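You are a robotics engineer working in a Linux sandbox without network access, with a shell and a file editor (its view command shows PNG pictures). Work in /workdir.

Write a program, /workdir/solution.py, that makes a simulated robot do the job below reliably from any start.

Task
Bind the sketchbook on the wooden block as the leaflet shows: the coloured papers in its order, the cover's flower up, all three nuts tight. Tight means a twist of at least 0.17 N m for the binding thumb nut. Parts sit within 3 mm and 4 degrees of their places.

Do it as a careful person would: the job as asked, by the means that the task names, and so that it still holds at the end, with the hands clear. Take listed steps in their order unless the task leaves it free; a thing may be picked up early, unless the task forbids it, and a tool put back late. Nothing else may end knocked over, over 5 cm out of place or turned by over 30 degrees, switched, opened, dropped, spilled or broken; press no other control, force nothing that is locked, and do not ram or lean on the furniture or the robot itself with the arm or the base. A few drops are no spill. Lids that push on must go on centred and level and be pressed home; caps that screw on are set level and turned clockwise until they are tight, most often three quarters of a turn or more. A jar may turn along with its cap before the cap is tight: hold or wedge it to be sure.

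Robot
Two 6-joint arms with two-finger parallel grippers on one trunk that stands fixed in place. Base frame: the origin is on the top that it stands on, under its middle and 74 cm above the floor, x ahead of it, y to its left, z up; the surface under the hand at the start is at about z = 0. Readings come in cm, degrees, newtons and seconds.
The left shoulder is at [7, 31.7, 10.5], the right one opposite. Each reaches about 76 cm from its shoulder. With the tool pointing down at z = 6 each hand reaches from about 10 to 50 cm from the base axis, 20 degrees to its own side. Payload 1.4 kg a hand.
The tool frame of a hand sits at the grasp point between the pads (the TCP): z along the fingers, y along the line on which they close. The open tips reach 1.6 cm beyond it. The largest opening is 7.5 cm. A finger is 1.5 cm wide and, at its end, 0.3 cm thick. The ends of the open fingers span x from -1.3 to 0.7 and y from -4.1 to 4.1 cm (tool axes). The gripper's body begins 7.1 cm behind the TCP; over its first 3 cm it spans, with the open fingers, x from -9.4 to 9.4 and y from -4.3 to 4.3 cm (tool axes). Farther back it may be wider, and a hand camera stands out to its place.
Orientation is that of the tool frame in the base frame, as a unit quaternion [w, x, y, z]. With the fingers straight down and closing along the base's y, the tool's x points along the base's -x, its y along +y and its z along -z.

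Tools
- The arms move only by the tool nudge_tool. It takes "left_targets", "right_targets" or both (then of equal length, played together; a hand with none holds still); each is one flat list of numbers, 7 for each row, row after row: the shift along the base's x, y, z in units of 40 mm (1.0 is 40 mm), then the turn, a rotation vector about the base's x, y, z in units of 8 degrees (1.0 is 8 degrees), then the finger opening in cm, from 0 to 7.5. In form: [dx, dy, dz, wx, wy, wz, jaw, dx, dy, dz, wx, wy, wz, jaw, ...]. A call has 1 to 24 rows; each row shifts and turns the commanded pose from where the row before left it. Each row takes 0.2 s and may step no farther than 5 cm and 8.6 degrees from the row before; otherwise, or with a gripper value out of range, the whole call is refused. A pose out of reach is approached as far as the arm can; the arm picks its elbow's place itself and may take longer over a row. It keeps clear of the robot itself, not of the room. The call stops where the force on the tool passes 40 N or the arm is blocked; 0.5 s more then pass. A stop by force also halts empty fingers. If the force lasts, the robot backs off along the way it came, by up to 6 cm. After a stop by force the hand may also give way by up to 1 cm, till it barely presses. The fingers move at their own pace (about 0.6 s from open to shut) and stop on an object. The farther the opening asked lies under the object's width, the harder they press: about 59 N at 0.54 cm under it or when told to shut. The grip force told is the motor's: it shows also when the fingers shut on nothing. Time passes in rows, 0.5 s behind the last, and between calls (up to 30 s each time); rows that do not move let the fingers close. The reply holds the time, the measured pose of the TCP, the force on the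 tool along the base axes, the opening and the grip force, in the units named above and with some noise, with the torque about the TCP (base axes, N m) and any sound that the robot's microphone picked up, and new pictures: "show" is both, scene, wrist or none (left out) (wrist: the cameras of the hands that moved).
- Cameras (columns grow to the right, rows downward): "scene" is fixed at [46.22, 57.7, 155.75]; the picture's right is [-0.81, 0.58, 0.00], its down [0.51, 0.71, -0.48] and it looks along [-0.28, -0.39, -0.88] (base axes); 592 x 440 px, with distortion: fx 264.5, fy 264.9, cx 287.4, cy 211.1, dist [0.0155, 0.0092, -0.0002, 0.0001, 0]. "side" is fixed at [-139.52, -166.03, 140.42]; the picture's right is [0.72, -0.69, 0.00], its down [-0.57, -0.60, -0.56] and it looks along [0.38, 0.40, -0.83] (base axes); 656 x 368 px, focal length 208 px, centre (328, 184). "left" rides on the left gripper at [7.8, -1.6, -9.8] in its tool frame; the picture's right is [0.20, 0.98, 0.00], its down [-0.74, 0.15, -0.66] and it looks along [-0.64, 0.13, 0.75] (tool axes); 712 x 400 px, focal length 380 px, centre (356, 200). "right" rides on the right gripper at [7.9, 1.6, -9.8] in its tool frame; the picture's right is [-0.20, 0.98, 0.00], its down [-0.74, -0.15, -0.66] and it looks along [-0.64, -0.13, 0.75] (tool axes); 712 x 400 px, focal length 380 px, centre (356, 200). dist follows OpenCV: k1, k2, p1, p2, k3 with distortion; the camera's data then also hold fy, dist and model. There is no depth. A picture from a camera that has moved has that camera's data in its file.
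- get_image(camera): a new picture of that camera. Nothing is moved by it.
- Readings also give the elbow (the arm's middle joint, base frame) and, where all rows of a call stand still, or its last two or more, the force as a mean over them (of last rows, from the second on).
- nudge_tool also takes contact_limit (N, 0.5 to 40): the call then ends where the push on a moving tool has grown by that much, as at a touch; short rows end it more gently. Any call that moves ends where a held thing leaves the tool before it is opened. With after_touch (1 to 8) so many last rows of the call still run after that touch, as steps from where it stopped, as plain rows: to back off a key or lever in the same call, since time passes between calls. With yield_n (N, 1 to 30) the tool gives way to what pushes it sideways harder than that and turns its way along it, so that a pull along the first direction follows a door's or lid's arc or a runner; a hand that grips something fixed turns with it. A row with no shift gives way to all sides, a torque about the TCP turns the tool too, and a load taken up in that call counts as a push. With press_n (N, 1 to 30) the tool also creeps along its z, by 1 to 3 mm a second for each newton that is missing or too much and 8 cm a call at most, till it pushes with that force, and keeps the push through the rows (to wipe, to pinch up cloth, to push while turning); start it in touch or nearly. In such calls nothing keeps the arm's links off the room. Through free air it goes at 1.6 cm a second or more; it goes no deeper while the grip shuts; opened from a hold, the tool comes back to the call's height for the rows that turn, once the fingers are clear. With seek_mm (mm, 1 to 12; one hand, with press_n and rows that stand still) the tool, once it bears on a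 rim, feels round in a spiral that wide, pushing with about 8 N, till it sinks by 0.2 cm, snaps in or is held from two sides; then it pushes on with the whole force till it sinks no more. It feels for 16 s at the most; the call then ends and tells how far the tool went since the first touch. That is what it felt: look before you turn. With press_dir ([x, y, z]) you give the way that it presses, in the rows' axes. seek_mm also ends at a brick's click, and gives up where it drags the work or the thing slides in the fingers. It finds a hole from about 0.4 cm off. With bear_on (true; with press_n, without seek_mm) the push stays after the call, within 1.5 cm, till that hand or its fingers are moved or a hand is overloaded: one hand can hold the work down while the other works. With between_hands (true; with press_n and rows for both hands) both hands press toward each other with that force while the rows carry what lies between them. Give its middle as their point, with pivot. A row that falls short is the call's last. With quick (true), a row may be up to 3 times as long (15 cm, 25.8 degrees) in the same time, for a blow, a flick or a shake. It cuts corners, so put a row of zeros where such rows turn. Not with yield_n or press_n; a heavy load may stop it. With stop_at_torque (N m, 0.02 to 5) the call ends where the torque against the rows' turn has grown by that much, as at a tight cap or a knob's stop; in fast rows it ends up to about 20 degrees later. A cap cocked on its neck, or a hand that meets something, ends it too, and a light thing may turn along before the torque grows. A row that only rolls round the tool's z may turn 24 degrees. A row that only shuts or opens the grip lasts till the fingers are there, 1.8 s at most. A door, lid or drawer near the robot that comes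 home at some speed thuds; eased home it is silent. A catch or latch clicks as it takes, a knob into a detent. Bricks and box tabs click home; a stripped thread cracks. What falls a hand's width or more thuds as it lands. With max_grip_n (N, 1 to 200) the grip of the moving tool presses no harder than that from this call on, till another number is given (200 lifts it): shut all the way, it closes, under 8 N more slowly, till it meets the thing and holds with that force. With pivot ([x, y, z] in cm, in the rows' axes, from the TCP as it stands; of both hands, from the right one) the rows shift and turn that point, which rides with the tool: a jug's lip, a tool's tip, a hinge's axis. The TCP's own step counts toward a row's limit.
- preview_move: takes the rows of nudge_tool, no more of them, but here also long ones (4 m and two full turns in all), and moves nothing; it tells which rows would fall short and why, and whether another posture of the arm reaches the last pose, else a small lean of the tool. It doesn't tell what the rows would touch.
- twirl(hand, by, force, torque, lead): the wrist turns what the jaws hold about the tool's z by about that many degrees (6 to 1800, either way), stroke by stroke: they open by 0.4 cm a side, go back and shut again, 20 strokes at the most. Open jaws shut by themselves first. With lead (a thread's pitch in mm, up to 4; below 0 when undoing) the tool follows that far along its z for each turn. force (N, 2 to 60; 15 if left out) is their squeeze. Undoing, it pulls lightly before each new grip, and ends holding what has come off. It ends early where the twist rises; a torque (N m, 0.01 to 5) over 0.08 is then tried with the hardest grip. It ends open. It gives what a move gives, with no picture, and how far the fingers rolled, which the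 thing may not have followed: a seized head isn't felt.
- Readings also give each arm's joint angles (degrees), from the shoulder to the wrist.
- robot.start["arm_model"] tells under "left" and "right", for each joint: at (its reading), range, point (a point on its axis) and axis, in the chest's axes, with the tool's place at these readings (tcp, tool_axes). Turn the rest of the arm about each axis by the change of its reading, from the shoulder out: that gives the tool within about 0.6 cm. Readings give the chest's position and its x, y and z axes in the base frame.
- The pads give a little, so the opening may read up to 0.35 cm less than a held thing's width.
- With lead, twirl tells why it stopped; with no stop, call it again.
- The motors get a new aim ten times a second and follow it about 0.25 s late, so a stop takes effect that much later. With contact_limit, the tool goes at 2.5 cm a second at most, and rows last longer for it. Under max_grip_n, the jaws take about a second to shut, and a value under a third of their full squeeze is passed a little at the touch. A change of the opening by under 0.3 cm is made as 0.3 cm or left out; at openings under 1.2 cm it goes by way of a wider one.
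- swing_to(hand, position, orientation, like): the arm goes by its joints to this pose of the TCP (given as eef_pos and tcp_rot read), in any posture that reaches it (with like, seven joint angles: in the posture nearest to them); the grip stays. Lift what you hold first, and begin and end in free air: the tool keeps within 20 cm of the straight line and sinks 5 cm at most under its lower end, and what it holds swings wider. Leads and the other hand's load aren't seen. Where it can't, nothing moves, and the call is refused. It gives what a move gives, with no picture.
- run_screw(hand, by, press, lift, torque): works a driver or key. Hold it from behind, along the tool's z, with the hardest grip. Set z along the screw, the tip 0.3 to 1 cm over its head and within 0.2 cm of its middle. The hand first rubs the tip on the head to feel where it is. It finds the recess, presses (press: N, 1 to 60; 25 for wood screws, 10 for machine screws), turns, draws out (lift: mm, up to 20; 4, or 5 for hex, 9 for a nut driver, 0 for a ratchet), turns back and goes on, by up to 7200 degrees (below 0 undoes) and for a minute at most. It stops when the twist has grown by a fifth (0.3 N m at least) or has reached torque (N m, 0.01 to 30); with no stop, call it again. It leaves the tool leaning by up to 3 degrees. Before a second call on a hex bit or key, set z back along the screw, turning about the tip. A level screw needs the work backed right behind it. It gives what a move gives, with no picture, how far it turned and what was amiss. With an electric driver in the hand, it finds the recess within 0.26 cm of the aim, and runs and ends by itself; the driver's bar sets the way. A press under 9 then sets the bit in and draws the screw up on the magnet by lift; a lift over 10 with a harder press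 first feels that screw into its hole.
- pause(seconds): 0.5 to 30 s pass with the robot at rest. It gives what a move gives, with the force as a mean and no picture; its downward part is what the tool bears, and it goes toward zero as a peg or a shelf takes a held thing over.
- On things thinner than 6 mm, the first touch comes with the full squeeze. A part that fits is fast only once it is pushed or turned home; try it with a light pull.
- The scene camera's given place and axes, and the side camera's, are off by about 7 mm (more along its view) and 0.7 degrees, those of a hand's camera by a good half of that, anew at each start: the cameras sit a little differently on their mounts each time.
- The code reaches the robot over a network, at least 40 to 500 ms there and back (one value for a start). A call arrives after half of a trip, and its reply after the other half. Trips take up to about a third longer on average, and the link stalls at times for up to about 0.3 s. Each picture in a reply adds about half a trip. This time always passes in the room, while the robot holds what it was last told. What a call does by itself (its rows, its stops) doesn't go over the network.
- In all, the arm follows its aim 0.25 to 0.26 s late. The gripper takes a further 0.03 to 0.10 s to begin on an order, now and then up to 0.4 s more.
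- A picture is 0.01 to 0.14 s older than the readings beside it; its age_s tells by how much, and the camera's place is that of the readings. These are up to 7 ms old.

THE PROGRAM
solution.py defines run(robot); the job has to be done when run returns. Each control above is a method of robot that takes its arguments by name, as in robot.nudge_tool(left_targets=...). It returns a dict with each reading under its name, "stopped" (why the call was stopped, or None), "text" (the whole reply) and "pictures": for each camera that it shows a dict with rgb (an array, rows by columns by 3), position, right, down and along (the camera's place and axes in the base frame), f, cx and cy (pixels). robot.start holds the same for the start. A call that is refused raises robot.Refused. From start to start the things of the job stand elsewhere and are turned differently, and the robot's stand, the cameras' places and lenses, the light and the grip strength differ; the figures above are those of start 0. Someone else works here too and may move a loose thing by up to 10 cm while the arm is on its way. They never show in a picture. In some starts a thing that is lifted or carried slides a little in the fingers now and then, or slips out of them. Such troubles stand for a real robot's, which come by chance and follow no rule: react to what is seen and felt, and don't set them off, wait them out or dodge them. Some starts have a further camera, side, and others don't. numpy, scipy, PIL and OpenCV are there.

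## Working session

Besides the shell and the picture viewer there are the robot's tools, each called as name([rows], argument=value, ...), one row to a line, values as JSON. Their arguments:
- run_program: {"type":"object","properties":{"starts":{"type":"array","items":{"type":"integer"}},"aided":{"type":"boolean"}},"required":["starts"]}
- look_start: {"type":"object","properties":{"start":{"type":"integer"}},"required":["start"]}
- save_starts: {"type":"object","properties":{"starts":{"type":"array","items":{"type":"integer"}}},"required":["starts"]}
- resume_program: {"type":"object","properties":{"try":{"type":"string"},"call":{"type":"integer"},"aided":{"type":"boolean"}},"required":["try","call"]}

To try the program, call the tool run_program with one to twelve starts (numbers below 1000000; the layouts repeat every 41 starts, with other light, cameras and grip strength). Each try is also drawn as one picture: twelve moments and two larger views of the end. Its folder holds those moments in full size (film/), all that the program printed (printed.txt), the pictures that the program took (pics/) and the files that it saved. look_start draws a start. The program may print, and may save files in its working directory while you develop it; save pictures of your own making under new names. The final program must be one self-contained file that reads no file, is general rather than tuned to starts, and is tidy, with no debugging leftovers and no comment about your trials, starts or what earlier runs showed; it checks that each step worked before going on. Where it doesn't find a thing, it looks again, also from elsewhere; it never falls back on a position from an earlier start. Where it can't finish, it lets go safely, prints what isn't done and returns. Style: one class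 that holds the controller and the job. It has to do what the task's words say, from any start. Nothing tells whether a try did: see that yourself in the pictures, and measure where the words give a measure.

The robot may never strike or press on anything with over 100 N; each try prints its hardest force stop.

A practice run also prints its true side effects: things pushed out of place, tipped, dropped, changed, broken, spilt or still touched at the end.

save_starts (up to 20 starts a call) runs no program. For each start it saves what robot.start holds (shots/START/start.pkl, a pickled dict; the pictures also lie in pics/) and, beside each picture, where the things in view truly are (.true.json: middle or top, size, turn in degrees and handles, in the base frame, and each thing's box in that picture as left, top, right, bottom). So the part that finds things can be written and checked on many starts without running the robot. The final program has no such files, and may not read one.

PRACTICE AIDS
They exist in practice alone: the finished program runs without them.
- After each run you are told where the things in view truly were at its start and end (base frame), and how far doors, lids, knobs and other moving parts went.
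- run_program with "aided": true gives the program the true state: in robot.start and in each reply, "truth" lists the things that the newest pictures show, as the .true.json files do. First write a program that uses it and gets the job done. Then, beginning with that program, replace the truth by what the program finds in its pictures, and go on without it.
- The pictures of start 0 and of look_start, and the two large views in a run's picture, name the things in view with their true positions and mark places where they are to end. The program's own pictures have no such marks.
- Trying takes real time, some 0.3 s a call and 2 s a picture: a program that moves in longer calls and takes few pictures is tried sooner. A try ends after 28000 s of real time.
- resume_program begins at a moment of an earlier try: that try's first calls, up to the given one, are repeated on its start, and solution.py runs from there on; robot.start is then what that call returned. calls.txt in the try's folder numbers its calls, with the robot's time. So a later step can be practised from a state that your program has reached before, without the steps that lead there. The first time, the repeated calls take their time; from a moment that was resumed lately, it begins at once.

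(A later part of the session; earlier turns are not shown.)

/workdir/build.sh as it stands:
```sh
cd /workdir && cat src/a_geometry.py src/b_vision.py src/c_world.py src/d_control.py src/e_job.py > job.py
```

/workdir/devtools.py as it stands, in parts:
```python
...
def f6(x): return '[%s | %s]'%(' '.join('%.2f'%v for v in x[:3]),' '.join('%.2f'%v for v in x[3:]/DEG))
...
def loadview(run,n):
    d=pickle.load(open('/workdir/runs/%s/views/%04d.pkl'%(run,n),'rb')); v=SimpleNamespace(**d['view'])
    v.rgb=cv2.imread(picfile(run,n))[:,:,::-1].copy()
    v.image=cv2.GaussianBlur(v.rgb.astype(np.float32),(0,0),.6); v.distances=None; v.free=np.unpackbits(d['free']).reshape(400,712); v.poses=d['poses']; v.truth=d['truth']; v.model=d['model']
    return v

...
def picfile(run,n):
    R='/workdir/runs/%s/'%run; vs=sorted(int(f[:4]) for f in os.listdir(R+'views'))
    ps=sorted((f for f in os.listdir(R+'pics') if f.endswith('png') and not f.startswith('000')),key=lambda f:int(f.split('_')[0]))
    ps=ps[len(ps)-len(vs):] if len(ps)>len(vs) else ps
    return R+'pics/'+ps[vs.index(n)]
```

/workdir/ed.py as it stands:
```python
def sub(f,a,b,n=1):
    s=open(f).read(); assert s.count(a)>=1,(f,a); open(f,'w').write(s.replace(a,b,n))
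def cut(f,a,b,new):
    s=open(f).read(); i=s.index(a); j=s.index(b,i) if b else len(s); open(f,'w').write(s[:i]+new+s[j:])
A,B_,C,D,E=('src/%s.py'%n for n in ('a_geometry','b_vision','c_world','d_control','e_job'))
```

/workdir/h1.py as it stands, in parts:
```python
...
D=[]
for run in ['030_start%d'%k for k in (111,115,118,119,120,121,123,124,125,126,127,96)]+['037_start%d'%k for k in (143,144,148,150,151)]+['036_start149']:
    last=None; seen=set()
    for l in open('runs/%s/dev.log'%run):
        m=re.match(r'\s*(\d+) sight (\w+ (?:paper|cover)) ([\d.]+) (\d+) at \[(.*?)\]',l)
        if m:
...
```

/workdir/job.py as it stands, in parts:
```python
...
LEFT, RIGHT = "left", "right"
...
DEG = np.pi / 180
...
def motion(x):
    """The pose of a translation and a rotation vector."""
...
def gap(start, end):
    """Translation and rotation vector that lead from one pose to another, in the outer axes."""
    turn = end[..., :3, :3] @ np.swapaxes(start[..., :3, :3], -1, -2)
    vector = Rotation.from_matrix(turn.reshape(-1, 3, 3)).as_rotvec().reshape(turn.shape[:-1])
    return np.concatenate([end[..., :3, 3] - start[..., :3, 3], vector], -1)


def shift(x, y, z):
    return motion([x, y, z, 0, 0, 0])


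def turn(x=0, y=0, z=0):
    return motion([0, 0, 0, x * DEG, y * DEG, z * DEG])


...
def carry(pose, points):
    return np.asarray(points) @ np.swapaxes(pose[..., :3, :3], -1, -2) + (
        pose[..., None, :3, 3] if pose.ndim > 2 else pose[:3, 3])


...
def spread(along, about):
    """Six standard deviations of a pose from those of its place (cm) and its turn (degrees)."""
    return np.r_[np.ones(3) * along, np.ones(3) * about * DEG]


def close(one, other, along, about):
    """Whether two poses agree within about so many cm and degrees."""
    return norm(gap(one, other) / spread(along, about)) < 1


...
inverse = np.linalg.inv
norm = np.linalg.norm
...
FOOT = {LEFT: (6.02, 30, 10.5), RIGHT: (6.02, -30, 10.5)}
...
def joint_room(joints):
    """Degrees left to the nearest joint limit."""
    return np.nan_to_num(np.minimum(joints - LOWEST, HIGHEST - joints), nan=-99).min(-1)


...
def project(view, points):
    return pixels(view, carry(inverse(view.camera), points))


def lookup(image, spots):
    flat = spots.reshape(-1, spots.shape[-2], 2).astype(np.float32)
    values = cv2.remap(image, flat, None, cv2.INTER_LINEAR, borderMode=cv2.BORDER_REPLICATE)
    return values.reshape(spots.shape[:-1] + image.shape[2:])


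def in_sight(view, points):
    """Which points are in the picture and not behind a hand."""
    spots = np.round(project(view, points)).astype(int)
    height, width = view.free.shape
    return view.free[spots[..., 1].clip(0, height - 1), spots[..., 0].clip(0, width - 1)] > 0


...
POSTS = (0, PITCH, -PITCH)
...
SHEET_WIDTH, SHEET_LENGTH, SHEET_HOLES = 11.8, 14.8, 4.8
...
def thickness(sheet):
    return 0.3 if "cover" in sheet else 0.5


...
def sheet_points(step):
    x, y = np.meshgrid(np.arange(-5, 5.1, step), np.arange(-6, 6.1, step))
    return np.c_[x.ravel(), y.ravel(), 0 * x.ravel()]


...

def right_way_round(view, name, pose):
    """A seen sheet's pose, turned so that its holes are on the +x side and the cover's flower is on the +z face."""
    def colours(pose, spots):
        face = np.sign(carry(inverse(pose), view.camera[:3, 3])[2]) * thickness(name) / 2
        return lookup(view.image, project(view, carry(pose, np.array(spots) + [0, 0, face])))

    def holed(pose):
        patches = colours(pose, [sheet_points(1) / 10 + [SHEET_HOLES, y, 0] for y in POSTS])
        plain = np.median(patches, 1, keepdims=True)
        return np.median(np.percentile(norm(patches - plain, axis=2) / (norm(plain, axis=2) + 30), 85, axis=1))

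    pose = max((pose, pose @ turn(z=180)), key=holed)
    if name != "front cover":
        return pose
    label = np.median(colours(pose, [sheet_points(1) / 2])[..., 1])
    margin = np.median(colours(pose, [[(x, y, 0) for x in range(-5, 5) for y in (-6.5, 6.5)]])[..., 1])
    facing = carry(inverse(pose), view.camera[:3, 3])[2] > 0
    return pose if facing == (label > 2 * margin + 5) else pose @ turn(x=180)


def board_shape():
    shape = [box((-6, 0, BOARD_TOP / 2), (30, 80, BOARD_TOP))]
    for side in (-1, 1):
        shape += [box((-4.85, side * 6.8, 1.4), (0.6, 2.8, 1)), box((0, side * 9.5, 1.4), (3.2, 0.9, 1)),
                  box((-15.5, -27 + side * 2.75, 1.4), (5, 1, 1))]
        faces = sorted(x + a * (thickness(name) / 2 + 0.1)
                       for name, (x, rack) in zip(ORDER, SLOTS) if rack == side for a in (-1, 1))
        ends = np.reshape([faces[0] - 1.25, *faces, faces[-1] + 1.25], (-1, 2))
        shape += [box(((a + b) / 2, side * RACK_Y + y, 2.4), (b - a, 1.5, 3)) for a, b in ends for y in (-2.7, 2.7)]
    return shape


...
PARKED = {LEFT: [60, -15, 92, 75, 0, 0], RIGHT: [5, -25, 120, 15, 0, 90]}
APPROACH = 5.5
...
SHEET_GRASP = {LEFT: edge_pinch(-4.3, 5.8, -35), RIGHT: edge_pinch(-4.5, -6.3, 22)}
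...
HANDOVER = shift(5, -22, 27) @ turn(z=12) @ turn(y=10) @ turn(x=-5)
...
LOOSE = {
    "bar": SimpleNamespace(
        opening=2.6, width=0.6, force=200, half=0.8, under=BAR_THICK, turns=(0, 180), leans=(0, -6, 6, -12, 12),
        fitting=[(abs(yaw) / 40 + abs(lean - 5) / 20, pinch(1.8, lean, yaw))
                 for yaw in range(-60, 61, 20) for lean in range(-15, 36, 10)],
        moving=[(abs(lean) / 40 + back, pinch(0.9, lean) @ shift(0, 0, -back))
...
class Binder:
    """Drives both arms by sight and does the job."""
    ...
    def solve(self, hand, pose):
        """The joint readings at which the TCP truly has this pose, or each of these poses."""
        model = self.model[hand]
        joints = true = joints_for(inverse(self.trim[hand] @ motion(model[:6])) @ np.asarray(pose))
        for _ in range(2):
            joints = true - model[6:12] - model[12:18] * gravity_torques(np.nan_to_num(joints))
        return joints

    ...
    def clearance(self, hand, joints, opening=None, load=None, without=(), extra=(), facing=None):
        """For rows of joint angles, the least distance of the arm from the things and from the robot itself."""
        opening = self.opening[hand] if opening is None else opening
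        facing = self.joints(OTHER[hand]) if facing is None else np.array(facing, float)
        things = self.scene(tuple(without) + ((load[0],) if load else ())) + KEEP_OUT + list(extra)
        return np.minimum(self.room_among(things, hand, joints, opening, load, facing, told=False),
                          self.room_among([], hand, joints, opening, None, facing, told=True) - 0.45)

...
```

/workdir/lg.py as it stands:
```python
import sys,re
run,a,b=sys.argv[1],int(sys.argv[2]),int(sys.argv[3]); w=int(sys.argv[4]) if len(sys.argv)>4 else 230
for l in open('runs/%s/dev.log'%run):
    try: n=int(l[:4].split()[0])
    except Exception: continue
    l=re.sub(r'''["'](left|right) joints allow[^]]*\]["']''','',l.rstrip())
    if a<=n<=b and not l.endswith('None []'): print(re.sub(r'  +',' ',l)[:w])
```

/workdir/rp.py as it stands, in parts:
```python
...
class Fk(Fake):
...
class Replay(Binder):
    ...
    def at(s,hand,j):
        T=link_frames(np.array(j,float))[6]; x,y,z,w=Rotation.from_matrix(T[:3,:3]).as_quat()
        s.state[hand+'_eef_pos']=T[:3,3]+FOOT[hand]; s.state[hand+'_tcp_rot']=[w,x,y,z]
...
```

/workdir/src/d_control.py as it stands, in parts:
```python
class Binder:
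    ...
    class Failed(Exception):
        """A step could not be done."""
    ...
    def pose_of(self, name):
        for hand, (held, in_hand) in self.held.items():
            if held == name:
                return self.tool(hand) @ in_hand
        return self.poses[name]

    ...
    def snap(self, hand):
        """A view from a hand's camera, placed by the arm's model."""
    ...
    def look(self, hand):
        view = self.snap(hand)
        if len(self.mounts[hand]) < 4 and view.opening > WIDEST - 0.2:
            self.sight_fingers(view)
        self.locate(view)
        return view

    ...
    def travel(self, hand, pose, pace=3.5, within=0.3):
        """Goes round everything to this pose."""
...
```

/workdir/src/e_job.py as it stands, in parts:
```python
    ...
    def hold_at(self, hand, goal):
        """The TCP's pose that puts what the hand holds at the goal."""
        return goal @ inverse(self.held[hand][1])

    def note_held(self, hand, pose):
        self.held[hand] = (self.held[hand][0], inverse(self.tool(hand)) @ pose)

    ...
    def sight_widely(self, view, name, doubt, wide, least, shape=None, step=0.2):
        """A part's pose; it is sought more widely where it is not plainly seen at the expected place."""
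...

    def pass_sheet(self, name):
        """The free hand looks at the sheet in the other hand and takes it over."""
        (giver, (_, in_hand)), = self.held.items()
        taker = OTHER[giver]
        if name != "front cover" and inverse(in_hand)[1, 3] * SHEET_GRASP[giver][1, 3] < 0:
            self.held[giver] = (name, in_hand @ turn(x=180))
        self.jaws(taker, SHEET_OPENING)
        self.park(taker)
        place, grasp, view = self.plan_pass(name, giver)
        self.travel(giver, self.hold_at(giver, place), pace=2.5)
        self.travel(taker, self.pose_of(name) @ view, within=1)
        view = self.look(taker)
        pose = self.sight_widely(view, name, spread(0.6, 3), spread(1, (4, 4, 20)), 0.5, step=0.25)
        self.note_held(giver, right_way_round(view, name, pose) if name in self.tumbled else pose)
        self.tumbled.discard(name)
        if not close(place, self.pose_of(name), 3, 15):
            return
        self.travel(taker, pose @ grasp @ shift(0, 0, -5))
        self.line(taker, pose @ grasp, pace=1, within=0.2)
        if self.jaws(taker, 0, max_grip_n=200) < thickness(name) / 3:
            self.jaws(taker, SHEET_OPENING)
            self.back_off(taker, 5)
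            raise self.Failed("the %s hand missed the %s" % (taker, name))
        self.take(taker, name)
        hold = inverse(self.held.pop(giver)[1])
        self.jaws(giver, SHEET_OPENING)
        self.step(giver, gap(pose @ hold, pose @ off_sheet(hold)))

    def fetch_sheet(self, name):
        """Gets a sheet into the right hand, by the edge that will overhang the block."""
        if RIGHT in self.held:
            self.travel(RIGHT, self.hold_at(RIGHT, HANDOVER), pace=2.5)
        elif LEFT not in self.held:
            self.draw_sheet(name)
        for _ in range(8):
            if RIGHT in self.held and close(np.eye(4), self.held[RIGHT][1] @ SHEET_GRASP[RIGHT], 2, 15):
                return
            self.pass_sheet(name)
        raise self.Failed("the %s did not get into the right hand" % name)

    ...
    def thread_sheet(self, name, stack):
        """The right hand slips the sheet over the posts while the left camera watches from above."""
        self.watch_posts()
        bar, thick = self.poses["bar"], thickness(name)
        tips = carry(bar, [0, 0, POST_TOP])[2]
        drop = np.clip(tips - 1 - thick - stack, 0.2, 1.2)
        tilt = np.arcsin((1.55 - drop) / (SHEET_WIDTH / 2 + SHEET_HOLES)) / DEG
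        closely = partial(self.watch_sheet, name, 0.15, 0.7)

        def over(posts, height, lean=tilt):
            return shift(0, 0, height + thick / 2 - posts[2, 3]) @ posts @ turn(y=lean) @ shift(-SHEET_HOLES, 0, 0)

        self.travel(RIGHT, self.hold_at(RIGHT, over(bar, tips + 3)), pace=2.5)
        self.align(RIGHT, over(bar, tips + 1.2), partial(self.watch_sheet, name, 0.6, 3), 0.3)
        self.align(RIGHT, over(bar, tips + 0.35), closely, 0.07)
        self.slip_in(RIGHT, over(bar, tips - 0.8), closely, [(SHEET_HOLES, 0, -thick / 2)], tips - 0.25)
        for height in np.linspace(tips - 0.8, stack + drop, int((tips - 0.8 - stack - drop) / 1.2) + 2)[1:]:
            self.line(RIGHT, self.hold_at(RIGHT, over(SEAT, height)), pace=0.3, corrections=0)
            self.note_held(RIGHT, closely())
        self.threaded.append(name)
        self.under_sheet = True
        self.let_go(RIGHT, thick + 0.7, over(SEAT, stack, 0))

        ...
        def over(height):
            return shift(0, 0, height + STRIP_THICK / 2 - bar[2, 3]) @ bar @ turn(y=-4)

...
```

```bash
cd /workdir && cat > e1.py <<'EOF'
from ed import *
cut(C,'def right_way_round(','def board_shape(','''def right_way_round(view, name, pose):
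    """A seen sheet's pose, turned so that its holes are on the +x side and the cover's flower is on the +z face."""
    def colours(spots):
        points = carry(pose, spots + [0, 0, (facing - 0.5) * thickness(name)])
        return lookup(view.image, project(view, points))[in_sight(view, points)]

    facing, patch, votes = carry(inverse(pose), view.camera[:3, 3])[2] > 0, sheet_points(0.5) / 6, 0
    inner, outer = patch[norm(patch, axis=1) < 0.45], patch[np.abs(norm(patch, axis=1) - 0.67) < 0.08]
    for side, y in product((1, -1), POSTS):
        hole, rim = (colours(spots + [side * SHEET_HOLES, y, 0]) for spots in (inner, outer))
        if len(hole) + len(rim) == len(inner) + len(outer):
            plain = np.median(rim, 0)
            contrast = np.percentile(norm(hole - plain, axis=1), 75) - np.percentile(norm(rim - plain, axis=1), 85)
            votes += side if contrast > 0.08 * (norm(plain) + 30) else -side
    label = colours(sheet_points(1) / 2)[:, 1]
    margin = colours(np.array([(x, y, 0) for x in range(-4, 5) for y in (-6.5, 6.5)]))[:, 1]
    if name == "front cover" and len(label) > 40 and len(margin) > 3:
        pose = pose @ turn(x=180 * (facing != (np.median(label) > 2 * np.median(margin) + 5)))
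    return pose @ turn(z=180 * (votes < 0))


''')
sub(E,'''        view = self.look(taker)
        pose = self.sight_widely(view, name, spread(0.6, 3), spread(1, (4, 4, 20)), 0.5, step=0.25)
        self.note_held(giver, right_way_round(view, name, pose) if name in self.tumbled else pose)
        self.tumbled.discard(name)
        if not close(place, self.pose_of(name), 3, 15):
''','''        pose = self.inspect(giver, self.look(taker))
        if not close(place, pose, 3, 15):
''')
sub(E,'''    def pass_sheet(self, name):''','''    def inspect(self, hand, view):
        """Notes and gives the pose of the sheet in a hand; one that has fallen may be the wrong way round."""
        name = self.held[hand][0]
        pose = self.sight_widely(view, name, spread(0.6, 3), spread(1, (4, 4, 20)), 0.5, step=0.25)
        self.note_held(hand, right_way_round(view, name, pose) if name in self.tumbled else pose)
        return self.pose_of(name)

    def pass_sheet(self, name):''')
sub(E,'''            self.travel(RIGHT, self.hold_at(RIGHT, HANDOVER), pace=2.5)''','''            self.travel(RIGHT, HANDOVER @ SHEET_GRASP[RIGHT], pace=2.5)''')
sub(E,'''        self.travel(RIGHT, self.hold_at(RIGHT, over(bar, tips + 3)), pace=2.5)
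''','''        self.travel(RIGHT, self.hold_at(RIGHT, over(bar, tips + 3)), pace=2.5)
        if name in self.tumbled and not close(over(bar, tips + 3), self.inspect(RIGHT, self.snap(LEFT)), 5, 45):
            raise self.Failed("the %s is the wrong way round" % name)
''')
EOF
python3 e1.py && sh build.sh && cat > h3.py <<'EOF'
from devtools import *
import re
bad=0;tot=0
for run in ['030_start%d'%k for k in (111,115,118,119,120,121,123,124,125,126,127,96)]+['037_start%d'%k for k in (143,144,148,150,151)]+['036_start149']+['028_start%d'%k for k in (100,102,106,107,110,112,115,117,122,95,96)]:
    seen=set()
    for l in open('runs/%s/dev.log'%run):
        m=re.match(r'\s*(\d+) sight (\w+ (?:paper|cover)) ([\d.]+) (\d+) at \[(.*?)\]',l)
        if m:
            n,name=int(m[1]),m[2]
            x=np.array([float(t) for t in m[5].replace('|','').split()]); x[3:]*=DEG
            if float(m[3])<.5 or x[2]<12: continue
            try: v=loadview(run,n)
            except Exception as e: continue
            if v.hand==LEFT and abs(x[0]+2)<2 and abs(x[1])<2 and x[2]<15:
                if name in seen: continue
                seen.add(name); kind='watch'
            elif x[2]>17: kind='pass'
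            else: continue
            p=motion(x); tot+=1
            r=right_way_round(v,name,p)
            if not close(p,r,1,5): print(run,n,name,kind,'changed',f6(gap(np.eye(4),inverse(p)@r)))
            for t in [turn(z=180)]+[turn(x=180),turn(y=180)]*(name=='front cover'):
                if not close(r,right_way_round(v,name,p@t),1,5): print(run,n,name,kind,'undecided',f6(gap(np.eye(4),t)))
print(tot)
EOF
python3 h3.py
```

```text
030_start120 113 back cover pass changed [-0.00 0.00 0.00 | -0.00 0.00 180.00]
037_start148 192 white paper pass changed [-0.00 -0.00 -0.00 | -0.00 -0.00 180.00]
037_start150 548 green paper pass changed [0.00 -0.00 0.00 | 0.00 -0.00 180.00]
037_start150 563 green paper pass changed [0.00 -0.00 0.00 | 0.00 -0.00 180.00]
037_start150 576 green paper pass changed [0.00 0.00 -0.00 | 0.00 0.00 180.00]
037_start150 592 green paper watch changed [0.00 0.00 -0.00 | 0.00 -0.00 180.00]
037_start151 136 back cover pass changed [0.00 -0.00 0.00 | -0.00 -0.00 180.00]
037_start151 148 back cover pass changed [0.00 0.00 -0.00 | 0.00 -0.00 180.00]
037_start151 162 back cover pass changed [0.00 0.00 0.00 | -0.00 -0.00 180.00]
037_start151 175 back cover watch changed [0.00 -0.00 0.00 | -0.00 -0.00 180.00]
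434
```

```bash
cd /workdir && cat > g1.py <<'EOF'
from rp import *
import job
def load(run,n):
    s=Binder(Fk({'left_width':7.49,'right_width':1})); sh=s.shapes
    s.__dict__.update(pickle.load(open('runs/%s/state_%d.pkl'%(run,n),'rb'))); s.robot=Fk({}); s.__class__=Replay
    s.at(RIGHT,PARKED[RIGHT]); s.at(LEFT,PARKED[LEFT]); s.trim={h:np.eye(4) for h in FOOT}
    return s
def M(*x): x=np.array(x,float); x[3:]*=DEG; return motion(x)
if __name__=='__main__':
    s=load('037_start141',39); s.poses['bar']=M(-16.70,23.13,1.71,-82.32,68.01,73.56)
    for cost,g in LOOSE['bar'].moving:
      for yaw in (0,180):
        t=s.poses['bar']@turn(z=yaw)@g
        if t[2,2]>-.6: continue
        J=s.solve(LEFT,[t,shift(0,0,.5)@t,t@shift(0,0,-2.5),t@shift(0,0,-APPROACH),shift(0,0,4)@t])
        print(yaw,'%.2f'%cost,t[:3,2],t[:3,3],joint_room(J).round(),s.clearance(LEFT,np.nan_to_num(J),2.6,without=['bar']))
EOF
python3 g1.py
```

```text
180 1.50 [ 0.11 -0.58 -0.81] [-17.05  24.94   2.9 ] [-41. -41. -41. -42. -41.] [0.41 0.91 2.42 2.08 4.41]
180 1.65 [ 0.11 -0.58 -0.81] [-17.06  25.03   3.02] [-41. -41. -41. -42. -41.] [0.53 1.03 2.54 1.99 4.53]
180 1.80 [ 0.11 -0.58 -0.81] [-17.08  25.12   3.14] [-41. -41. -41. -42. -41.] [0.65 1.15 2.66 1.9  4.65]
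180 1.38 [ 0.12 -0.65 -0.75] [-17.07  25.05   2.81] [-43. -43. -43. -99. -43.] [0.36 0.86 2.24 6.85 4.19]
180 1.52 [ 0.12 -0.65 -0.75] [-17.09  25.14   2.92] [-43. -43. -43. -99. -43.] [0.48 0.98 2.35 6.85 4.09]
180 1.68 [ 0.12 -0.65 -0.75] [-17.1   25.24   3.04] [-43. -43. -43. -99. -43.] [0.59 1.09 2.36 6.85 3.99]
180 1.25 [ 0.14 -0.71 -0.69] [-17.09  25.15   2.71] [-45. -45. -45. -99. -45.] [0.32 0.82 1.41 6.85 3.19]
180 1.40 [ 0.14 -0.71 -0.69] [-17.11  25.25   2.82] [-45. -45. -45. -99. -45.] [0.43 0.93 1.31 6.85 3.09]
180 1.55 [ 0.14 -0.71 -0.69] [-17.13  25.36   2.92] [-45. -45. -45. -99. -45.] [0.53 1.03 1.2  6.85 2.98]
180 1.12 [ 0.15 -0.77 -0.62] [-17.1   25.24   2.61] [-47. -47. -99. -99. -47.] [0.18 0.68 6.85 6.85 2.  ]
180 1.27 [ 0.15 -0.77 -0.62] [-17.13  25.35   2.7 ] [-47. -47. -99. -99. -50.] [0.28 0.78 6.85 6.85 1.88]
180 1.43 [ 0.15 -0.77 -0.62] [-17.15  25.47   2.8 ] [-47. -47. -99. -99. -99.] [0.37 0.87 6.85 6.85 6.85]
0 1.12 [ 0.15 -0.77 -0.62] [-17.1   25.24   2.61] [-99. -99. -99. -99. -99.] [6.85 6.85 6.85 6.85 6.85]
0 1.27 [ 0.15 -0.77 -0.62] [-17.13  25.35   2.7 ] [-99. -99. -99. -99. -99.] [6.85 6.85 6.85 6.85 6.85]
0 1.43 [ 0.15 -0.77 -0.62] [-17.15  25.47   2.8 ] [-99. -99. -99. -99. -99.] [6.85 6.85 6.85 6.85 6.85]
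0 1.25 [ 0.14 -0.71 -0.69] [-17.09  25.15   2.71] [-99. -99. -99. -99. -99.] [6.85 6.85 6.85 6.85 6.85]
0 1.40 [ 0.14 -0.71 -0.69] [-17.11  25.25   2.82] [-99. -99. -99. -99. -99.] [6.85 6.85 6.85 6.85 6.85]
0 1.55 [ 0.14 -0.71 -0.69] [-17.13  25.36   2.92] [-99. -99. -99. -99. -99.] [6.85 6.85 6.85 6.85 6.85]
0 1.38 [ 0.12 -0.65 -0.75] [-17.07  25.05   2.81] [-99. -99. -99. -99. -99.] [6.85 6.85 6.85 6.85 6.85]
0 1.52 [ 0.12 -0.65 -0.75] [-17.09  25.14   2.92] [-99. -99. -99. -99. -99.] [6.85 6.85 6.85 6.85 6.85]
0 1.68 [ 0.12 -0.65 -0.75] [-17.1   25.24   3.04] [-99. -99. -99. -99. -99.] [6.85 6.85 6.85 6.85 6.85]
0 1.50 [ 0.11 -0.58 -0.81] [-17.05  24.94   2.9 ] [-25. -27. -99. -99. -99.] [-1.72 -1.72  6.85  6.85  6.85]
0 1.65 [ 0.11 -0.58 -0.81] [-17.06  25.03   3.02] [-27. -29. -99. -99. -99.] [-1.8  -1.8   6.85  6.85  6.85]
0 1.80 [ 0.11 -0.58 -0.81] [-17.08  25.12   3.14] [-29. -99. -99. -99. -99.] [-1.89  6.85  6.85  6.85  6.85]
```

```bash
cd /workdir && grep  "TROUBLE\|DROPPED\|PINCH\|detect" runs/037_start143/dev.log | cut -c1-170 | tail -16; echo; grep  "TROUBLE\|DROPPED\|PINCH\|detect" runs/037_start148/dev.log | cut -c1-170 | tail -14; echo; grep "TROUBLE\|DROPPED\|detect" runs/037_start144/dev.log | cut -c1-170 | tail -22 | head -8; ls runs/037_start143/state* runs/037_start148/state* runs/037_start144/state*
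```

```text
275 TROUBLE the left hand did not get the pink paper
285 detect pink paper 4 4s [6.50 16.66 3.09 | -8.26 -170.33 -16.45]  truth [ 6.5 16.6  3.1] y84 t14
285 PINCH None
295 detect pink paper 4 6s [6.51 16.66 3.10 | 10.88 8.66 -5.52]  truth [ 6.5 16.6  3.1] y84 t14
295 PINCH None
295 TROUBLE there is no way to grasp the pink paper
306 detect pink paper 4 6s [6.51 16.65 3.10 | -168.33 8.13 12.76]  truth [ 6.5 16.6  3.1] y84 t14
306 PINCH None
317 detect pink paper 4 6s [6.51 16.66 3.09 | 10.92 8.69 -5.49]  truth [ 6.5 16.6  3.1] y84 t14
317 PINCH None
317 TROUBLE there is no way to grasp the pink paper
328 detect pink paper 4 6s [6.51 16.65 3.10 | -8.24 -170.36 -16.37]  truth [ 6.5 16.6  3.1] y84 t14
328 PINCH None
339 detect pink paper 4 6s [6.53 16.65 3.07 | -8.25 -170.43 -16.32]  truth [ 6.5 16.6  3.1] y84 t14
339 PINCH None
339 TROUBLE there is no way to grasp the pink paper

364 PINCH None
374 detect pink paper 4 6s [13.85 19.46 5.02 | -0.95 125.16 0.71]  truth [13.8 19.5  5. ] y91 t55
374 PINCH None
374 TROUBLE there is no way to grasp the pink paper
384 detect pink paper 4 6s [13.84 19.46 5.03 | -1.01 125.05 0.63]  truth [13.8 19.5  5. ] y91 t55
384 PINCH None
394 detect pink paper 4 6s [13.84 19.47 5.03 | -1.06 125.12 0.67]  truth [13.8 19.5  5. ] y91 t55
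394 PINCH None
394 TROUBLE there is no way to grasp the pink paper
404 detect pink paper 4 6s [13.84 19.49 5.04 | -0.97 125.11 0.36]  truth [13.8 19.5  5. ] y91 t55
404 PINCH None
414 detect pink paper 4 6s [13.85 19.47 5.02 | -1.00 125.19 0.66]  truth [13.8 19.5  5. ] y91 t55
414 PINCH None
414 TROUBLE there is no way to grasp the pink paper

759 detect 5 6s [('strip', None)]  truth [ -9.2 -23.9   3.6] y-35 t59
769 detect 9 9s [('strip', None)]  truth [ -9.2 -23.9   3.6] y-35 t59
781 detect 14 10s [('strip', None)]  truth [ -9.2 -23.9   3.6] y-35 t59
781 TROUBLE the strip was not found
790 detect 2 1s [('strip', None)]  truth [ -9.2 -23.9   3.6] y-35 t59
792 detect 3 2s [('strip', None)]  truth [ -9.2 -23.9   3.6] y-35 t59
796 detect 5 3s [('strip', None)]  truth [ -9.2 -23.9   3.6] y-35 t59
806 detect 9 5s [('strip', None)]  truth [ -9.2 -23.9   3.6] y-35 t59
runs/037_start143/state_128.pkl
runs/037_start143/state_185.pkl
runs/037_start143/state_241.pkl
runs/037_start143/state_26.pkl
runs/037_start143/state_39.pkl
runs/037_start143/state_65.pkl
runs/037_start143/state_84.pkl
runs/037_start144/state_112.pkl
runs/037_start144/state_164.pkl
runs/037_start144/state_236.pkl
runs/037_start144/state_26.pkl
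runs/037_start144/state_341.pkl
runs/037_start144/state_39.pkl
runs/037_start144/state_417.pkl
runs/037_start144/state_516.pkl
runs/037_start144/state_563.pkl
runs/037_start144/state_673.pkl
runs/037_start144/state_723.pkl
runs/037_start144/state_94.pkl
runs/037_start148/state_143.pkl
runs/037_start148/state_231.pkl
runs/037_start148/state_26.pkl
runs/037_start148/state_322.pkl
runs/037_start148/state_39.pkl
runs/037_start148/state_74.pkl
runs/037_start148/state_91.pkl
```

```bash
cd /workdir && python3 lg.py 037_start143 241 276 190 | grep -v "route\|locate"; python3 -c "
from devtools import *
fs=[picfile('037_start143',n) for n in (sorted(int(f[:4]) for f in os.listdir('runs/037_start143/views') if 255<int(f[:4])<286))]
fs=fs[-8:-2]+[picfile('037_start148',n) for n in (sorted(int(f[:4]) for f in os.listdir('runs/037_start148/views') if 364<int(f[:4])<375))][:3]
ims=[cv2.resize(cv2.imread(f),(475,267),interpolation=cv2.INTER_AREA) for f in fs]
cv2.imwrite('m.png',np.vstack([np.hstack(ims[i:i+3]) for i in (0,3,6)]))"
```

```text
241 sight yellow paper 0.99 205 at [-2.09 -0.27 7.01 | -0.13 -0.09 1.30] d [0.01 -0.27 0.06 | -0.13 -0.09 1.30] truth [-2.1 -0.2 6.9] y91 t180
241 MARK yellow paper t 442.1
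242 jaws left 2.6 F[-2. -2. -2.] T[ 0.05 -0.06 -0.03] w2.55 g 0.2
244 line left [ 4.8 16.55 15.61] err [-0.08 -0.10 -0.23 | -0.14 0.29 -0.13] F[3. 2. 1.] T[-0.02 -0.01 0.03] w2.55 room 12
245 sight pink paper 0.84 125 at [4.81 25.51 6.80 | -127.30 0.02 127.24] d [0.01 0.01 0.00 | 0.00 -0.03 -0.02] truth [ 4.8 25.5 6.8] y90 t90
248 line left [ 4.8 19.71 11.1 ] err [0.03 0.09 0.05 | 0.09 0.13 -0.06] F[ 1. -1. 1.] T[-0.01 -0.03 0. ] w2.55 room 24
249 jaws left 0 F[-2. -2. 0.] T[0.07 0.01 0.02] w0.43 g 51.8
250 through left 9 err [-0.13 -0.22 -0.46 | -0.80 0.72 0.27] F[ 2. 1. -0.] T[-0.04 0.02 0.07] w0.43 g 51.9
251 jaws right 2.6 F[ 1. -0. 0.] T[ 0.04 0. -0.04] w2.61 g 0.0
251 PASS left (-4.3 5.7 a-35 f0) to (-4.5 -6.3 a22 f0) at [5.00 -22.00 27.00 | -6.02 9.44 12.40]
253 !! nudge_tool None ['heard: thud']
253 DROPPED pink paper at [ 2.42 16.17 45.28]
254 TROUBLE the pink paper slipped out of the left hand
255 jaws left 7.5 F[ 0. 1. -3.] T[-0.01 -0.03 -0.02] w7.45 g 0.1
265 detect pink paper 4 5s [6.31 16.59 3.17 | 11.06 8.97 -4.42] truth [ 6.3 16.6 3.1] y85 t14
265 PINCH 4 (-6.4 -4.0 a45 f1) pitch 50
266 jaws left 4 F[-1. -3. -2.] T[0.03 0.02 0.03] w3.97 g 0.0
268 sight pink paper 0.99 84 at [6.33 16.58 3.15 | 11.02 8.90 -4.38] d [0.02 -0.01 -0.02 | -0.04 -0.07 0.04] truth [ 6.3 16.6 3.1] y85 t14
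272 line left [-0.27 11.83 7.3 ] err [0.07 -0.01 0.01 | -0.02 -0.10 -0.06] F[ 1. -0. -0.] T[-0.03 -0.01 0. ] w3.97 room 18
273 sight pink paper 0.99 81 at [6.33 16.58 3.14 | 10.98 8.96 -4.49] d [0.00 -0.00 -0.01 | -0.04 0.07 -0.10] truth [ 6.3 16.6 3.1] y85 t14
274 !! nudge_tool stopped in row 4 (left hand): the force on the tool changed by as much as was asked; the commanded pose now lies on the row's line, as far along as the tool got []
274 line left [ 0.97 13.71 4.88] err [-0.47 -0.63 0.97 | 0.38 -0.34 0.21] F[1. 1. 0.] T[-0.02 -0.03 -0.01] w3.97 room 19
275 step left [-2.09 -3.15 4.00 | 0.00 0.00 0.00] went [-2.15 -3.32 3.83 | -0.20 0.79 -0.80] F[-0. 1. -2.] T[ 0.03 -0.06 -0.03] w3.97
275 TROUBLE the left hand did not get the pink paper
276 jaws left 7.5 F[-1. 0. -1.] T[ 0.01 0. -0.01] w7.45 g 0.0
```

View /workdir/m.png

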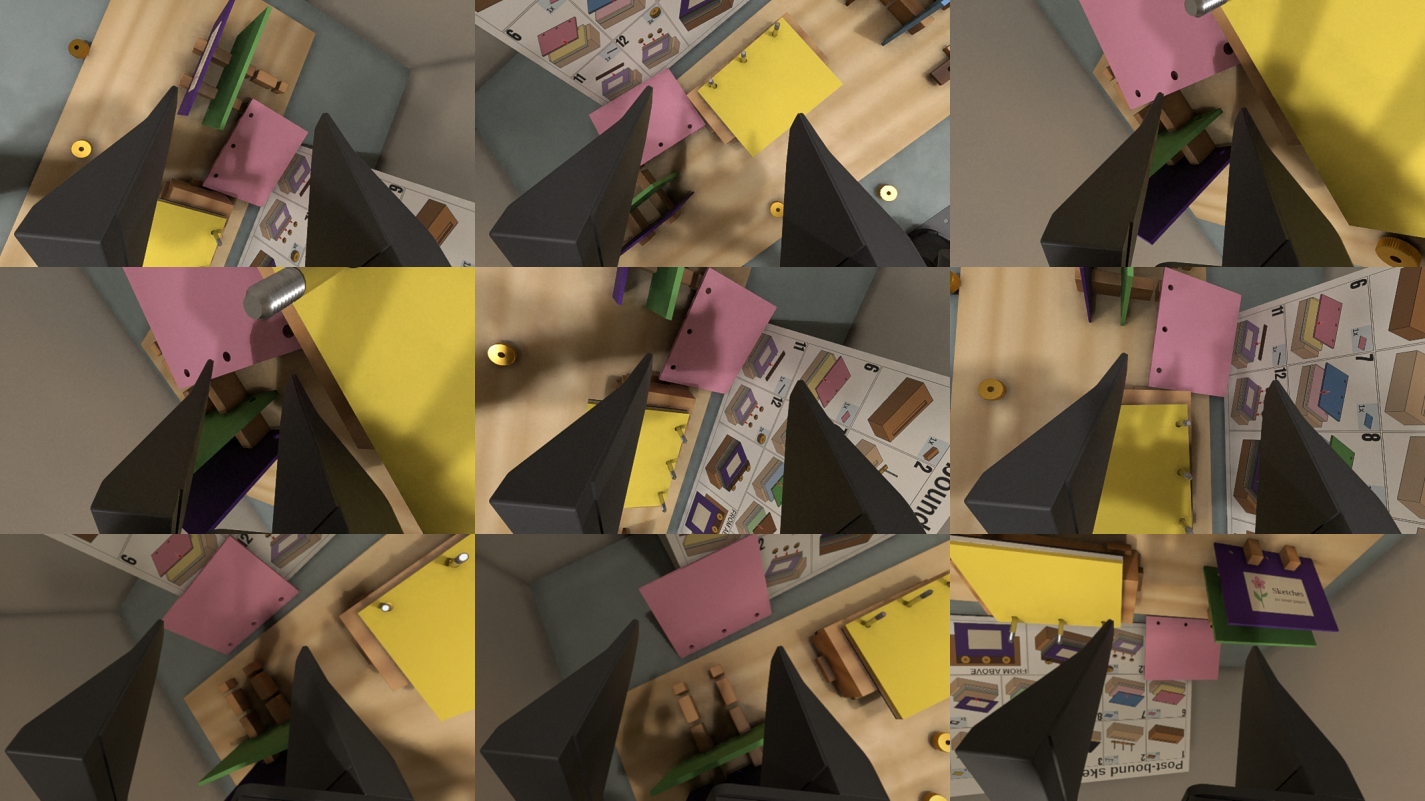

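```bash
cd /workdir && for d in runs/01[6-9]* runs/02* runs/030*; do [ -f $d/dev.log ] || continue; grep -q DROPPED $d/dev.log && continue; grep -H "slipped" $d/dev.log | sed 's/runs\///; s/dev.log://; s/TROUBLE the //; s/slipped out of the//' ; done; grep -H "slipped" runs/031*/printed.txt runs/035*/printed.txt | sed 's/runs\///; s/printed.txt:Trouble: the //; s/slipped out of the//'
```

```text
019_start82/ 52 bar  left hand
019_start84/469 front cover  left hand
019_start92/295 blue paper  left hand
022_start100/381 brown paper  left hand
022_start103/507 strip  left hand
022_start94/ 79 back cover  left hand
022_start97/ 98 back cover  left hand
025_start114/528 nut 1  left hand
025_start115/ 52 bar  left hand
025_start115/667 nut 2  left hand
028_start102/542 nut 1  left hand
028_start102/559 nut 1  left hand
028_start102/583 nut 1  left hand
028_start111/ 50 bar  left hand
028_start111/289 blue paper  left hand
030_start111/356 brown paper  left hand
030_start119/537 nut 1  left hand
030_start120/ 80 back cover  left hand
030_start121/744 nut 3  left hand
030_start123/567 strip  left hand
031_start134/nut 1  left hand.
031_start139/bar  left hand.
031_start139/nut 2  left hand.
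035_start142/back cover  left hand.
035_start146/nut 3  left hand.
035_start147/pink paper  left hand.
035_start149/bar  left hand.
035_start149/strip  left hand.
035_start149/nut 1  left hand.
```

```bash
cd /workdir && cat nut_stub.py; cat dropn.py | head -70; grep -n "def " drop.py; cat runs/035_start149/printed.txt | head -30; cat runs/035_start146/printed.txt | head -20; cat runs/035_start142/printed.txt | head
```

```text
import sys; sys.path.insert(0,'/workdir')
from devrun import *
from rp import Replay
class T(Dev):
    def drop_on_way(s,goal,rnd,most=.8,pace=2.5):
        """dev only: lets go of the held thing somewhere on the way"""
        c=s.route(LEFT,goal,2.0); steps=[]
        for a,b in zip(c,c[1:]):
            fine=link_frames(np.linspace(a,b,21))[:,6]; mv=gap(fine[:-1],fine[1:])
            n=int(20*max(norm(mv[:,:3],axis=1).max()/pace,norm(mv[:,3:],axis=1).max()/DEG/(2*pace)))+1
            t=link_frames(np.linspace(a,b,n+1))[:,6]; steps+=list(gap(t[:-1],t[1:]))
        k=int(rnd.uniform(.05,most)*len(steps)); s.play(LEFT,steps[:max(k-3,0)]); name=s.held[LEFT][0]
        s.opening[LEFT]=s.state['left_width']+1.2
        r=s.targets(LEFT,steps[max(k-3,0):k]+[np.zeros(6)][:k==0],0)['left_targets']+s.targets(LEFT,steps[k:k+3],s.opening[LEFT])['left_targets']
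        s.state=s.robot.nudge_tool(left_targets=r); s.log('DROPPED',name,'at',s.pose_of(name)[:3,3]); s.lose(LEFT)
def run(robot):
    late=robot.start['t']>1300
    run_,n,B=('035_start146',884,(36,39)) if late else ('035_start149',649,(41,34))
    os.chdir('/workdir'); r=Replay.make(run_); r.stacked(8,True); os.chdir(CWD)
    s=T.__new__(T); s.__dict__.update({k:v for k,v in vars(r).items() if k not in('robot','run')}); s.robot=Proxy(robot,n); s.robot.cap=9000
    s._B=np.array([*B,0.]); s.opening={LEFT:WIDEST,RIGHT:1.0}; s.state=robot.pause(seconds=0.5); rnd=np.random.default_rng(1)
    s.threaded=list(ORDER)+['strip']
    if late:
        s.poses['nut 1']=shift(2.7,0,NUT_SEAT+.05); s.poses['nut 2']=shift(2.7,5.2,NUT_SEAT+.05); s.poses.pop('nut 3',None); s.last_seen['nut 3']=shift(-9,-30,5); todo=['nut 3']*5
    else:
        s.last_seen['nut 1']=s.poses.pop('nut 1'); todo=['nut 1','nut 2','nut 3']*3
    s.log('nuts',{k:s.poses[k][:3,3] for k in NUTS if k in s.poses}); s.look(LEFT)
    on_tip=shift(GROOVE_X,0,BLOCK_TOP+POST_TOP+NUT_HEIGHT/2)@turn(z=NUT_START)
    for name in todo:
        s.nt=0
        try:
            s.attempt(partial(s.fetch,name,[on_tip@shift(0,0,2),on_tip@turn(z=STROKE_END-NUT_START)]))
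            s.look(LEFT); s.log('HELD',name,s.trs(name)); s.drop_on_way(s.solve(LEFT,WATCH@inverse(MOUNT[LEFT])),rnd)
            s.attempt(partial(s.find,name))
        except s.Failed as e: s.log('GAVE UP',name,e); print('gave up',name,e)
        except Exception: traceback.print_exc(limit=-3,file=sys.stdout); break
    s.withdraw()
CWD=os.getcwd()
from drop import *
NB=[rod((0,0,.14),1.2,.72),rod((0,0,0),.68,1.2)]
on_tip=shift(GROOVE_X,0,BLOCK_TOP+POST_TOP+NUT_HEIGHT/2)@turn(z=NUT_START)
L=pickle.load(open('layouts.pkl','rb'))
class K(Replay):
    """kinematic stand-in: grasps always work, releases are simulated"""
    def grasp(s,name,g):
        s.at(LEFT,s.solve(LEFT,s.poses[name]@g)); s.state['left_width']=2.2; s.tr.append('g%.0f/%.0f'%(np.degrees(np.arccos(-g[2,2])),np.degrees(np.arccos(-s.tool(LEFT)[2,2])))); s.take(LEFT,name); return True
    def travel(s,h,P,**k): s.at(h,s.solve(h,P))
    def line(s,h,P,**k): s.at(h,s.solve(h,P)); return True
    def lift(s,h,by,**k): s.at(h,s.solve(h,shift(0,0,by)@s.tool(h))); return True
    def back_off(s,*a): pass
    def jaws(s,*a,**k): pass
    def look(s,h): pass
    def watch_held(s,*a): return s.pose_of(s.held[LEFT][0])
    def still_there(s,n): return True
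    def sight_nut(s,v,name,*a,**k): return SimpleNamespace(share=1,pose=s.true)
    def let_go(s,h,o,lands=None):
        n=s.held[h][0]; P=s.pose_of(n)@motion(s.random.normal(0,spread(.02,2))); P[2,3]+=.05; del s.held[h]; s.true=s.settle(n,P,np.zeros(6)); s.poses[n]=s.true
        s.tr.append('put%.0f>%.0f'%(np.degrees(np.arccos(P[2,2])),np.degrees(np.arccos(np.clip(s.true[2,2],-1,1)))))
    def settle(s,n,P,v): return fall(statics(s,[n]),{n:(P,NB)},v,T=2,mu=.6)[n]
    def find(s,n): s.poses[n]=s.last_seen[n]
    def shove(s,n): r=super().shove(n); s.tr.append('shove%d'%r); return r
for seed in range(int(sys.argv[1]),int(sys.argv[2])):
    rnd=np.random.default_rng(seed); s=world(rnd); s.__class__=K; s.tr=[]; s.stacked(8,True); n='nut 1'
    ns=[p for B,nuts,_ in L.values() for p,t in nuts if tuple(B[:2])==s.B]; s.poses[n]=shift(*ns[rnd.integers(len(ns))])
    goals=[on_tip@shift(0,0,2),on_tip@turn(z=STROKE_END-NUT_START)]
    c=s.choose_grasp(n,LOOSE[n].fitting,goals)
    if not c: continue
    s.poses[n]=c[0]; s.grasp(n,c[1]); s.lift(LEFT,4); cs=s.route(LEFT,s.solve(LEFT,WATCH@inverse(MOUNT[LEFT])),2.)
    pts=np.vstack([np.linspace(a,b,int(np.abs(a-b).max()/2)+2) for a,b in zip(cs,cs[1:])]); i=int(rnd.uniform(0,.9)*(len(pts)-1)); s.at(LEFT,pts[i])
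    d=np.diff(s.true_links(s.model[LEFT],pts[i:i+2])[:,6,:3,3],axis=0)[0]; P=s.pose_of(n); del s.held[LEFT]
    P=s.poses[n]=s.settle(n,P,np.r_[d/(norm(d)+1e-6)*.12,rnd.normal(0,8,3)]); s.tr=[]; t=time.time(); s.at(LEFT,PARKED[LEFT])
    try: s.fetch(n,goals); r='OK'
    except s.Failed as e: r='FAIL '+str(e)
    print(seed,s.B,P[:3,3].round(1),'t%.0f'%np.degrees(np.arccos(np.clip(P[2,2],-1,1))),r,' '.join(s.tr),'%.0fs'%(time.time()-t),flush=True)
3:def q(P):
5:def geom(kind,P,size):
10:def fall(static,free,vel,T=2.5,mu=.6):
20:def world(rnd):
27:def statics(s,without):
29:def sheet_case(seed):
Trouble: the bar slipped out of the left hand.
Trouble: the strip slipped out of the left hand.
Trouble: the nut 1 slipped out of the left hand.
Trouble: the nut 1 was not found.
Trouble: the nut 1 was not found.
Trouble: the nut 1 was not found.
Trouble: the nut 1 was not found.
Trouble: the nut 1 was not found.
Trouble: the nut 1 was not found.
Trouble: the nut 1 was not found.
Stopped, as the nut 1 was not found. Not done: nut 1, running down nut 1, nut 2, running down nut 2, nut 3, running down nut 3, tightening nut 1, tightening nut 2, tightening nut 3.
Trouble: the nut 3 slipped out of the left hand.
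Trouble: the nut 3 does not run down.
Trouble: the nut 3 does not run down.
Trouble: the nut 3 does not run down.
Trouble: the nut 3 does not run down.
Trouble: the nut 3 does not run down.
Trouble: the nut 3 does not run down.
Trouble: the nut 3 does not run down.
Trouble: the nut 3 does not run down.
Stopped, as the nut 3 does not run down. Not done: running down nut 3, tightening nut 1, tightening nut 2, tightening nut 3.
Trouble: the back cover slipped out of the left hand.
```

```bash
cd /workdir && cat drop.py; for r in 022_start103:507 030_start123:567 019_start82:52 025_start115:52 028_start111:50; do R=${r%:*}; n=${r#*:}; echo == $R; python3 lg.py $R $((n-3)) $((n+12)) 150 | grep "step\|route\|detect\|TROUBLE\|!!" | head -6; done
```

```text
from rp import *
import mujoco
def q(P):
    x,y,z,w=Rotation.from_matrix(P[:3,:3]).as_quat(); return '%f %f %f %f'%(w,x,y,z)
def geom(kind,P,size):
    p='%f %f %f'%tuple(P[:3,3]/100)
    if kind=='box': return '<geom type="box" pos="%s" quat="%s" size="%f %f %f"/>'%(p,q(P),*(size/100))
    if kind in('rod','hub') and size[2]>0: return '<geom type="cylinder" pos="%s" quat="%s" size="%f %f"/>'%(p,q(P),size[0]/100,size[2]/100)
    return ''
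def fall(static,free,vel,T=2.5,mu=.6):
    """free: {name:(pose,shape)}; first one gets vel"""
    x='<mujoco><option timestep="0.002" cone="elliptic"/><default><geom friction="%f .005 .0005" solref="0.006 1" condim="4" density="800"/></default><worldbody>'%mu
    x+=''.join(geom(*g) for g in static)
    for n,(P,sh) in free.items(): x+='<body pos="%f %f %f" quat="%s"><freejoint/>%s</body>'%(*(P[:3,3]/100),q(P),''.join(geom(*g) for g in sh))
    m=mujoco.MjModel.from_xml_string(x+'</worldbody></mujoco>'); d=mujoco.MjData(m); d.qvel[:6]=vel
    mujoco.mj_step(m,d,int(T/.002)); out={}
    for k,n in enumerate(free):
        P=np.eye(4); P[:3,:3]=d.xmat[k+1].reshape(3,3); P[:3,3]=d.xpos[k+1]*100; out[n]=P
    return out
def world(rnd):
    s=Replay(Fk({'left_width':7.49,'right_width':1})); B=[(41,34),(36,34),(41,39),(36,39)][rnd.integers(4)]
    for h in FOOT: s.model[h][:3]=np.add(FOOT[h],(-B[0],-B[1],0))
    s.at(RIGHT,PARKED[RIGHT]); s.at(LEFT,PARKED[LEFT]); s.B=B; s.opening={LEFT:.5,RIGHT:2.6}
    pa=list(rnd.permutation(SLOTS[1:7])); co=list(rnd.permutation([SLOTS[0],SLOTS[7]]))
    s.slots={n:slot_pose(x,int(sd)) for n,(x,sd) in zip(ORDER,[co[0]]+pa+[co[1]])}; s.poses.update(s.slots); s.poses['bar']=SEAT
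    return s
def statics(s,without):
    return s.scene(without)+KEEP_OUT+[g for h in FOOT for g in placed(motion(s.model[h][:6]),ARM_BASE+[rod((0,0,-2),5.25,16)])]
def sheet_case(seed):
    rnd=np.random.default_rng(seed); s=world(rnd); k=int(rnd.integers(8)); name=ORDER[k]
    if k: s.stacked(k)
    s.at(LEFT,s.solve(LEFT,s.poses[name]@SHEET_GRASP[LEFT])) if joint_room(s.solve(LEFT,s.poses[name]@SHEET_GRASP[LEFT]))>-90 else 1/0
    s.take(LEFT,name); way=s.way_up(s.pose_of(name)); J=list(s.solve(LEFT,way)); s.at(LEFT,J[-1])
    if rnd.random()<.55: t=rnd.uniform(1,len(J)-1); j=J[int(t)]+(t%1)*(J[int(t)+1]-J[int(t)]); v=[0,0,.05]
    else:
        c=s.route(LEFT,s.solve(LEFT,s.hold_at(LEFT,HANDOVER)),2.0); pts=np.vstack([np.linspace(a,b,int(np.abs(a-b).max()/2)+2) for a,b in zip(c,c[1:])])
        i=int(rnd.uniform(0,.7)*(len(pts)-1)); j=pts[i]; d=np.diff(s.true_links(s.model[LEFT],pts[i:i+2])[:,6,:3,3],axis=0)[0]; v=d/(norm(d)+1e-6)*.1
    s.at(LEFT,j); P=s.pose_of(name); g=s.tool(LEFT)[:3,3]
    Q=about(g,np.r_[0,0,0,P[:3,2]*np.sign(np.cross(P[:3,3]-g,[0,0,-1])@P[:3,2])*rnd.uniform(0,15)*DEG])@P
    if distances(s.scene([name]),carry(Q,sheet_points(.5)*[1.18,1.23,0])).min()>.2: P=Q
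    s.last_seen[name]=s.pose_of(name); del s.held[LEFT]
    others=[n for n in ORDER[k+1:]]+['strip']
    free={name:(P,s.shapes[name]),**{n:(shift(0,0,.01)@s.poses[n],s.shapes[n]) for n in others}}
    out=fall(statics(s,others),free,np.r_[v+rnd.normal(0,.02,3),rnd.normal(0,.5,3)],mu=rnd.uniform(.4,.9))
    s.moved=[n for n in others if not close(out[n],s.poses[n],1.5,8)]; s.poses.update(out); s.at(LEFT,PARKED[LEFT])
    return s,name
if __name__=='__main__':
    for seed in range(int(sys.argv[1]),int(sys.argv[2])):
        try: s,name=sheet_case(seed)
        except Exception as e: print(seed,'skip',repr(e)[:50]); continue
        P=s.poses[name]; t=time.time(); r=s.choose_pinch(name)
        print(seed,name[:7],s.B,'from',s.last_seen[name][:3,3].round(),'to',P[:3,3].round(1),'tilt %.0f'%np.degrees(np.arccos(abs(P[2,2]))),s.moved or '','->',('o%.1f p%.0f'%(r[0],norm(gap(r[1],r[2])[3:])/DEG)) if r else 'NONE','%.0fs'%(time.time()-t),flush=True)
== 022_start103
506 step left [0.00 0.00 4.00 | 0.00 0.00 0.00] went [0.04 -0.07 4.03 | -0.01 -0.00 0.00] F[ 1. -2. -0.] T[-0.04 0. 0.04] w2.07
506 route left 1 vias to [ 9. 19. 77. 77. 11. -82.] 0.0s
507 !! nudge_tool stopped in row 15 (left hand): the held thing left the tool; the commanded pose is now the measured one ['heard: thud']
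507 TROUBLE the strip slipped out of the left hand
508 route left 0 vias to [ 28. -1. 88. 65. -23. -103.] 0.0s
513 route left 0 vias to [ 11. -9. 104. 74. -44. -104.] 0.0s
== 030_start123
566 step left [0.00 0.00 4.00 | 0.00 0.00 0.00] went [-0.15 -0.06 3.84 | -0.07 0.06 -0.33] F[ 1. 1. -1.] T[-0.04 -0.01 -0.05] w2.07
566 route left 1 vias to [ 10. 20. 76. 78. 9. -82.] 0.1s
567 !! nudge_tool stopped in row 6 (left hand): the held thing left the tool; the commanded pose is now the measured one []
567 TROUBLE the strip slipped out of the left hand
568 route left 0 vias to [ 28. -0. 87. 66. -25. -104.] 0.1s
573 route left 0 vias to [ -21. -43. 126. 62. -36. -102.] 0.0s
== 019_start82
 52 TROUBLE the bar slipped out of the left hand
 54 route left 0 vias to [ 70. 0. 82. 85. -40. -90.] 0.1s
 56 route left 0 vias to [100. 20. 70. 85. -50. -85.] 0.0s
 58 detect 2 4s [('bar', '[-12.25 24.94 1.40 | 0.57 0.12 1.37]')] truth [-12.2 24.9 3.5] y91 t0
 59 route left 0 vias to [ 60. 9. 100. 56. -20. 54.] 0.1s
== 025_start115
 52 !! nudge_tool stopped in row 6 (left hand): the held thing left the tool; the commanded pose is now the measured one []
 52 TROUBLE the bar slipped out of the left hand
 54 route left 0 vias to [100. -14. 105. 74. -36. -62.] 0.0s
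 56 route left 0 vias to [ 101. -6. 97. 75. -36. -105.] 0.0s
 58 detect 2 3s [('bar', '[-20.22 30.76 1.37 | 0.17 -0.17 74.27]')] truth [-20.2 30.7 3.5] y-16 t0
 59 route left 0 vias to [65. 26. 76. 73. 5. -6.] 0.1s
== 028_start111
 50 !! nudge_tool stopped in row 6 (left hand): the held thing left the tool; the commanded pose is now the measured one []
 50 TROUBLE the bar slipped out of the left hand
 52 route left 0 vias to [ 94. -36. 126. 65. -42. -94.] 0.2s
 54 route left 0 vias to [ 46. -18. 99. 75. 1. -91.] 0.0s
 56 detect 2 3s [('bar', '[-14.15 24.39 1.23 | 0.24 -0.34 158.26]')] truth [-14.1 24.3 3.5] y-112 t0
 57 route left 0 vias to [ 55. 17. 89. 77. 7. -101.] 0.0s
```

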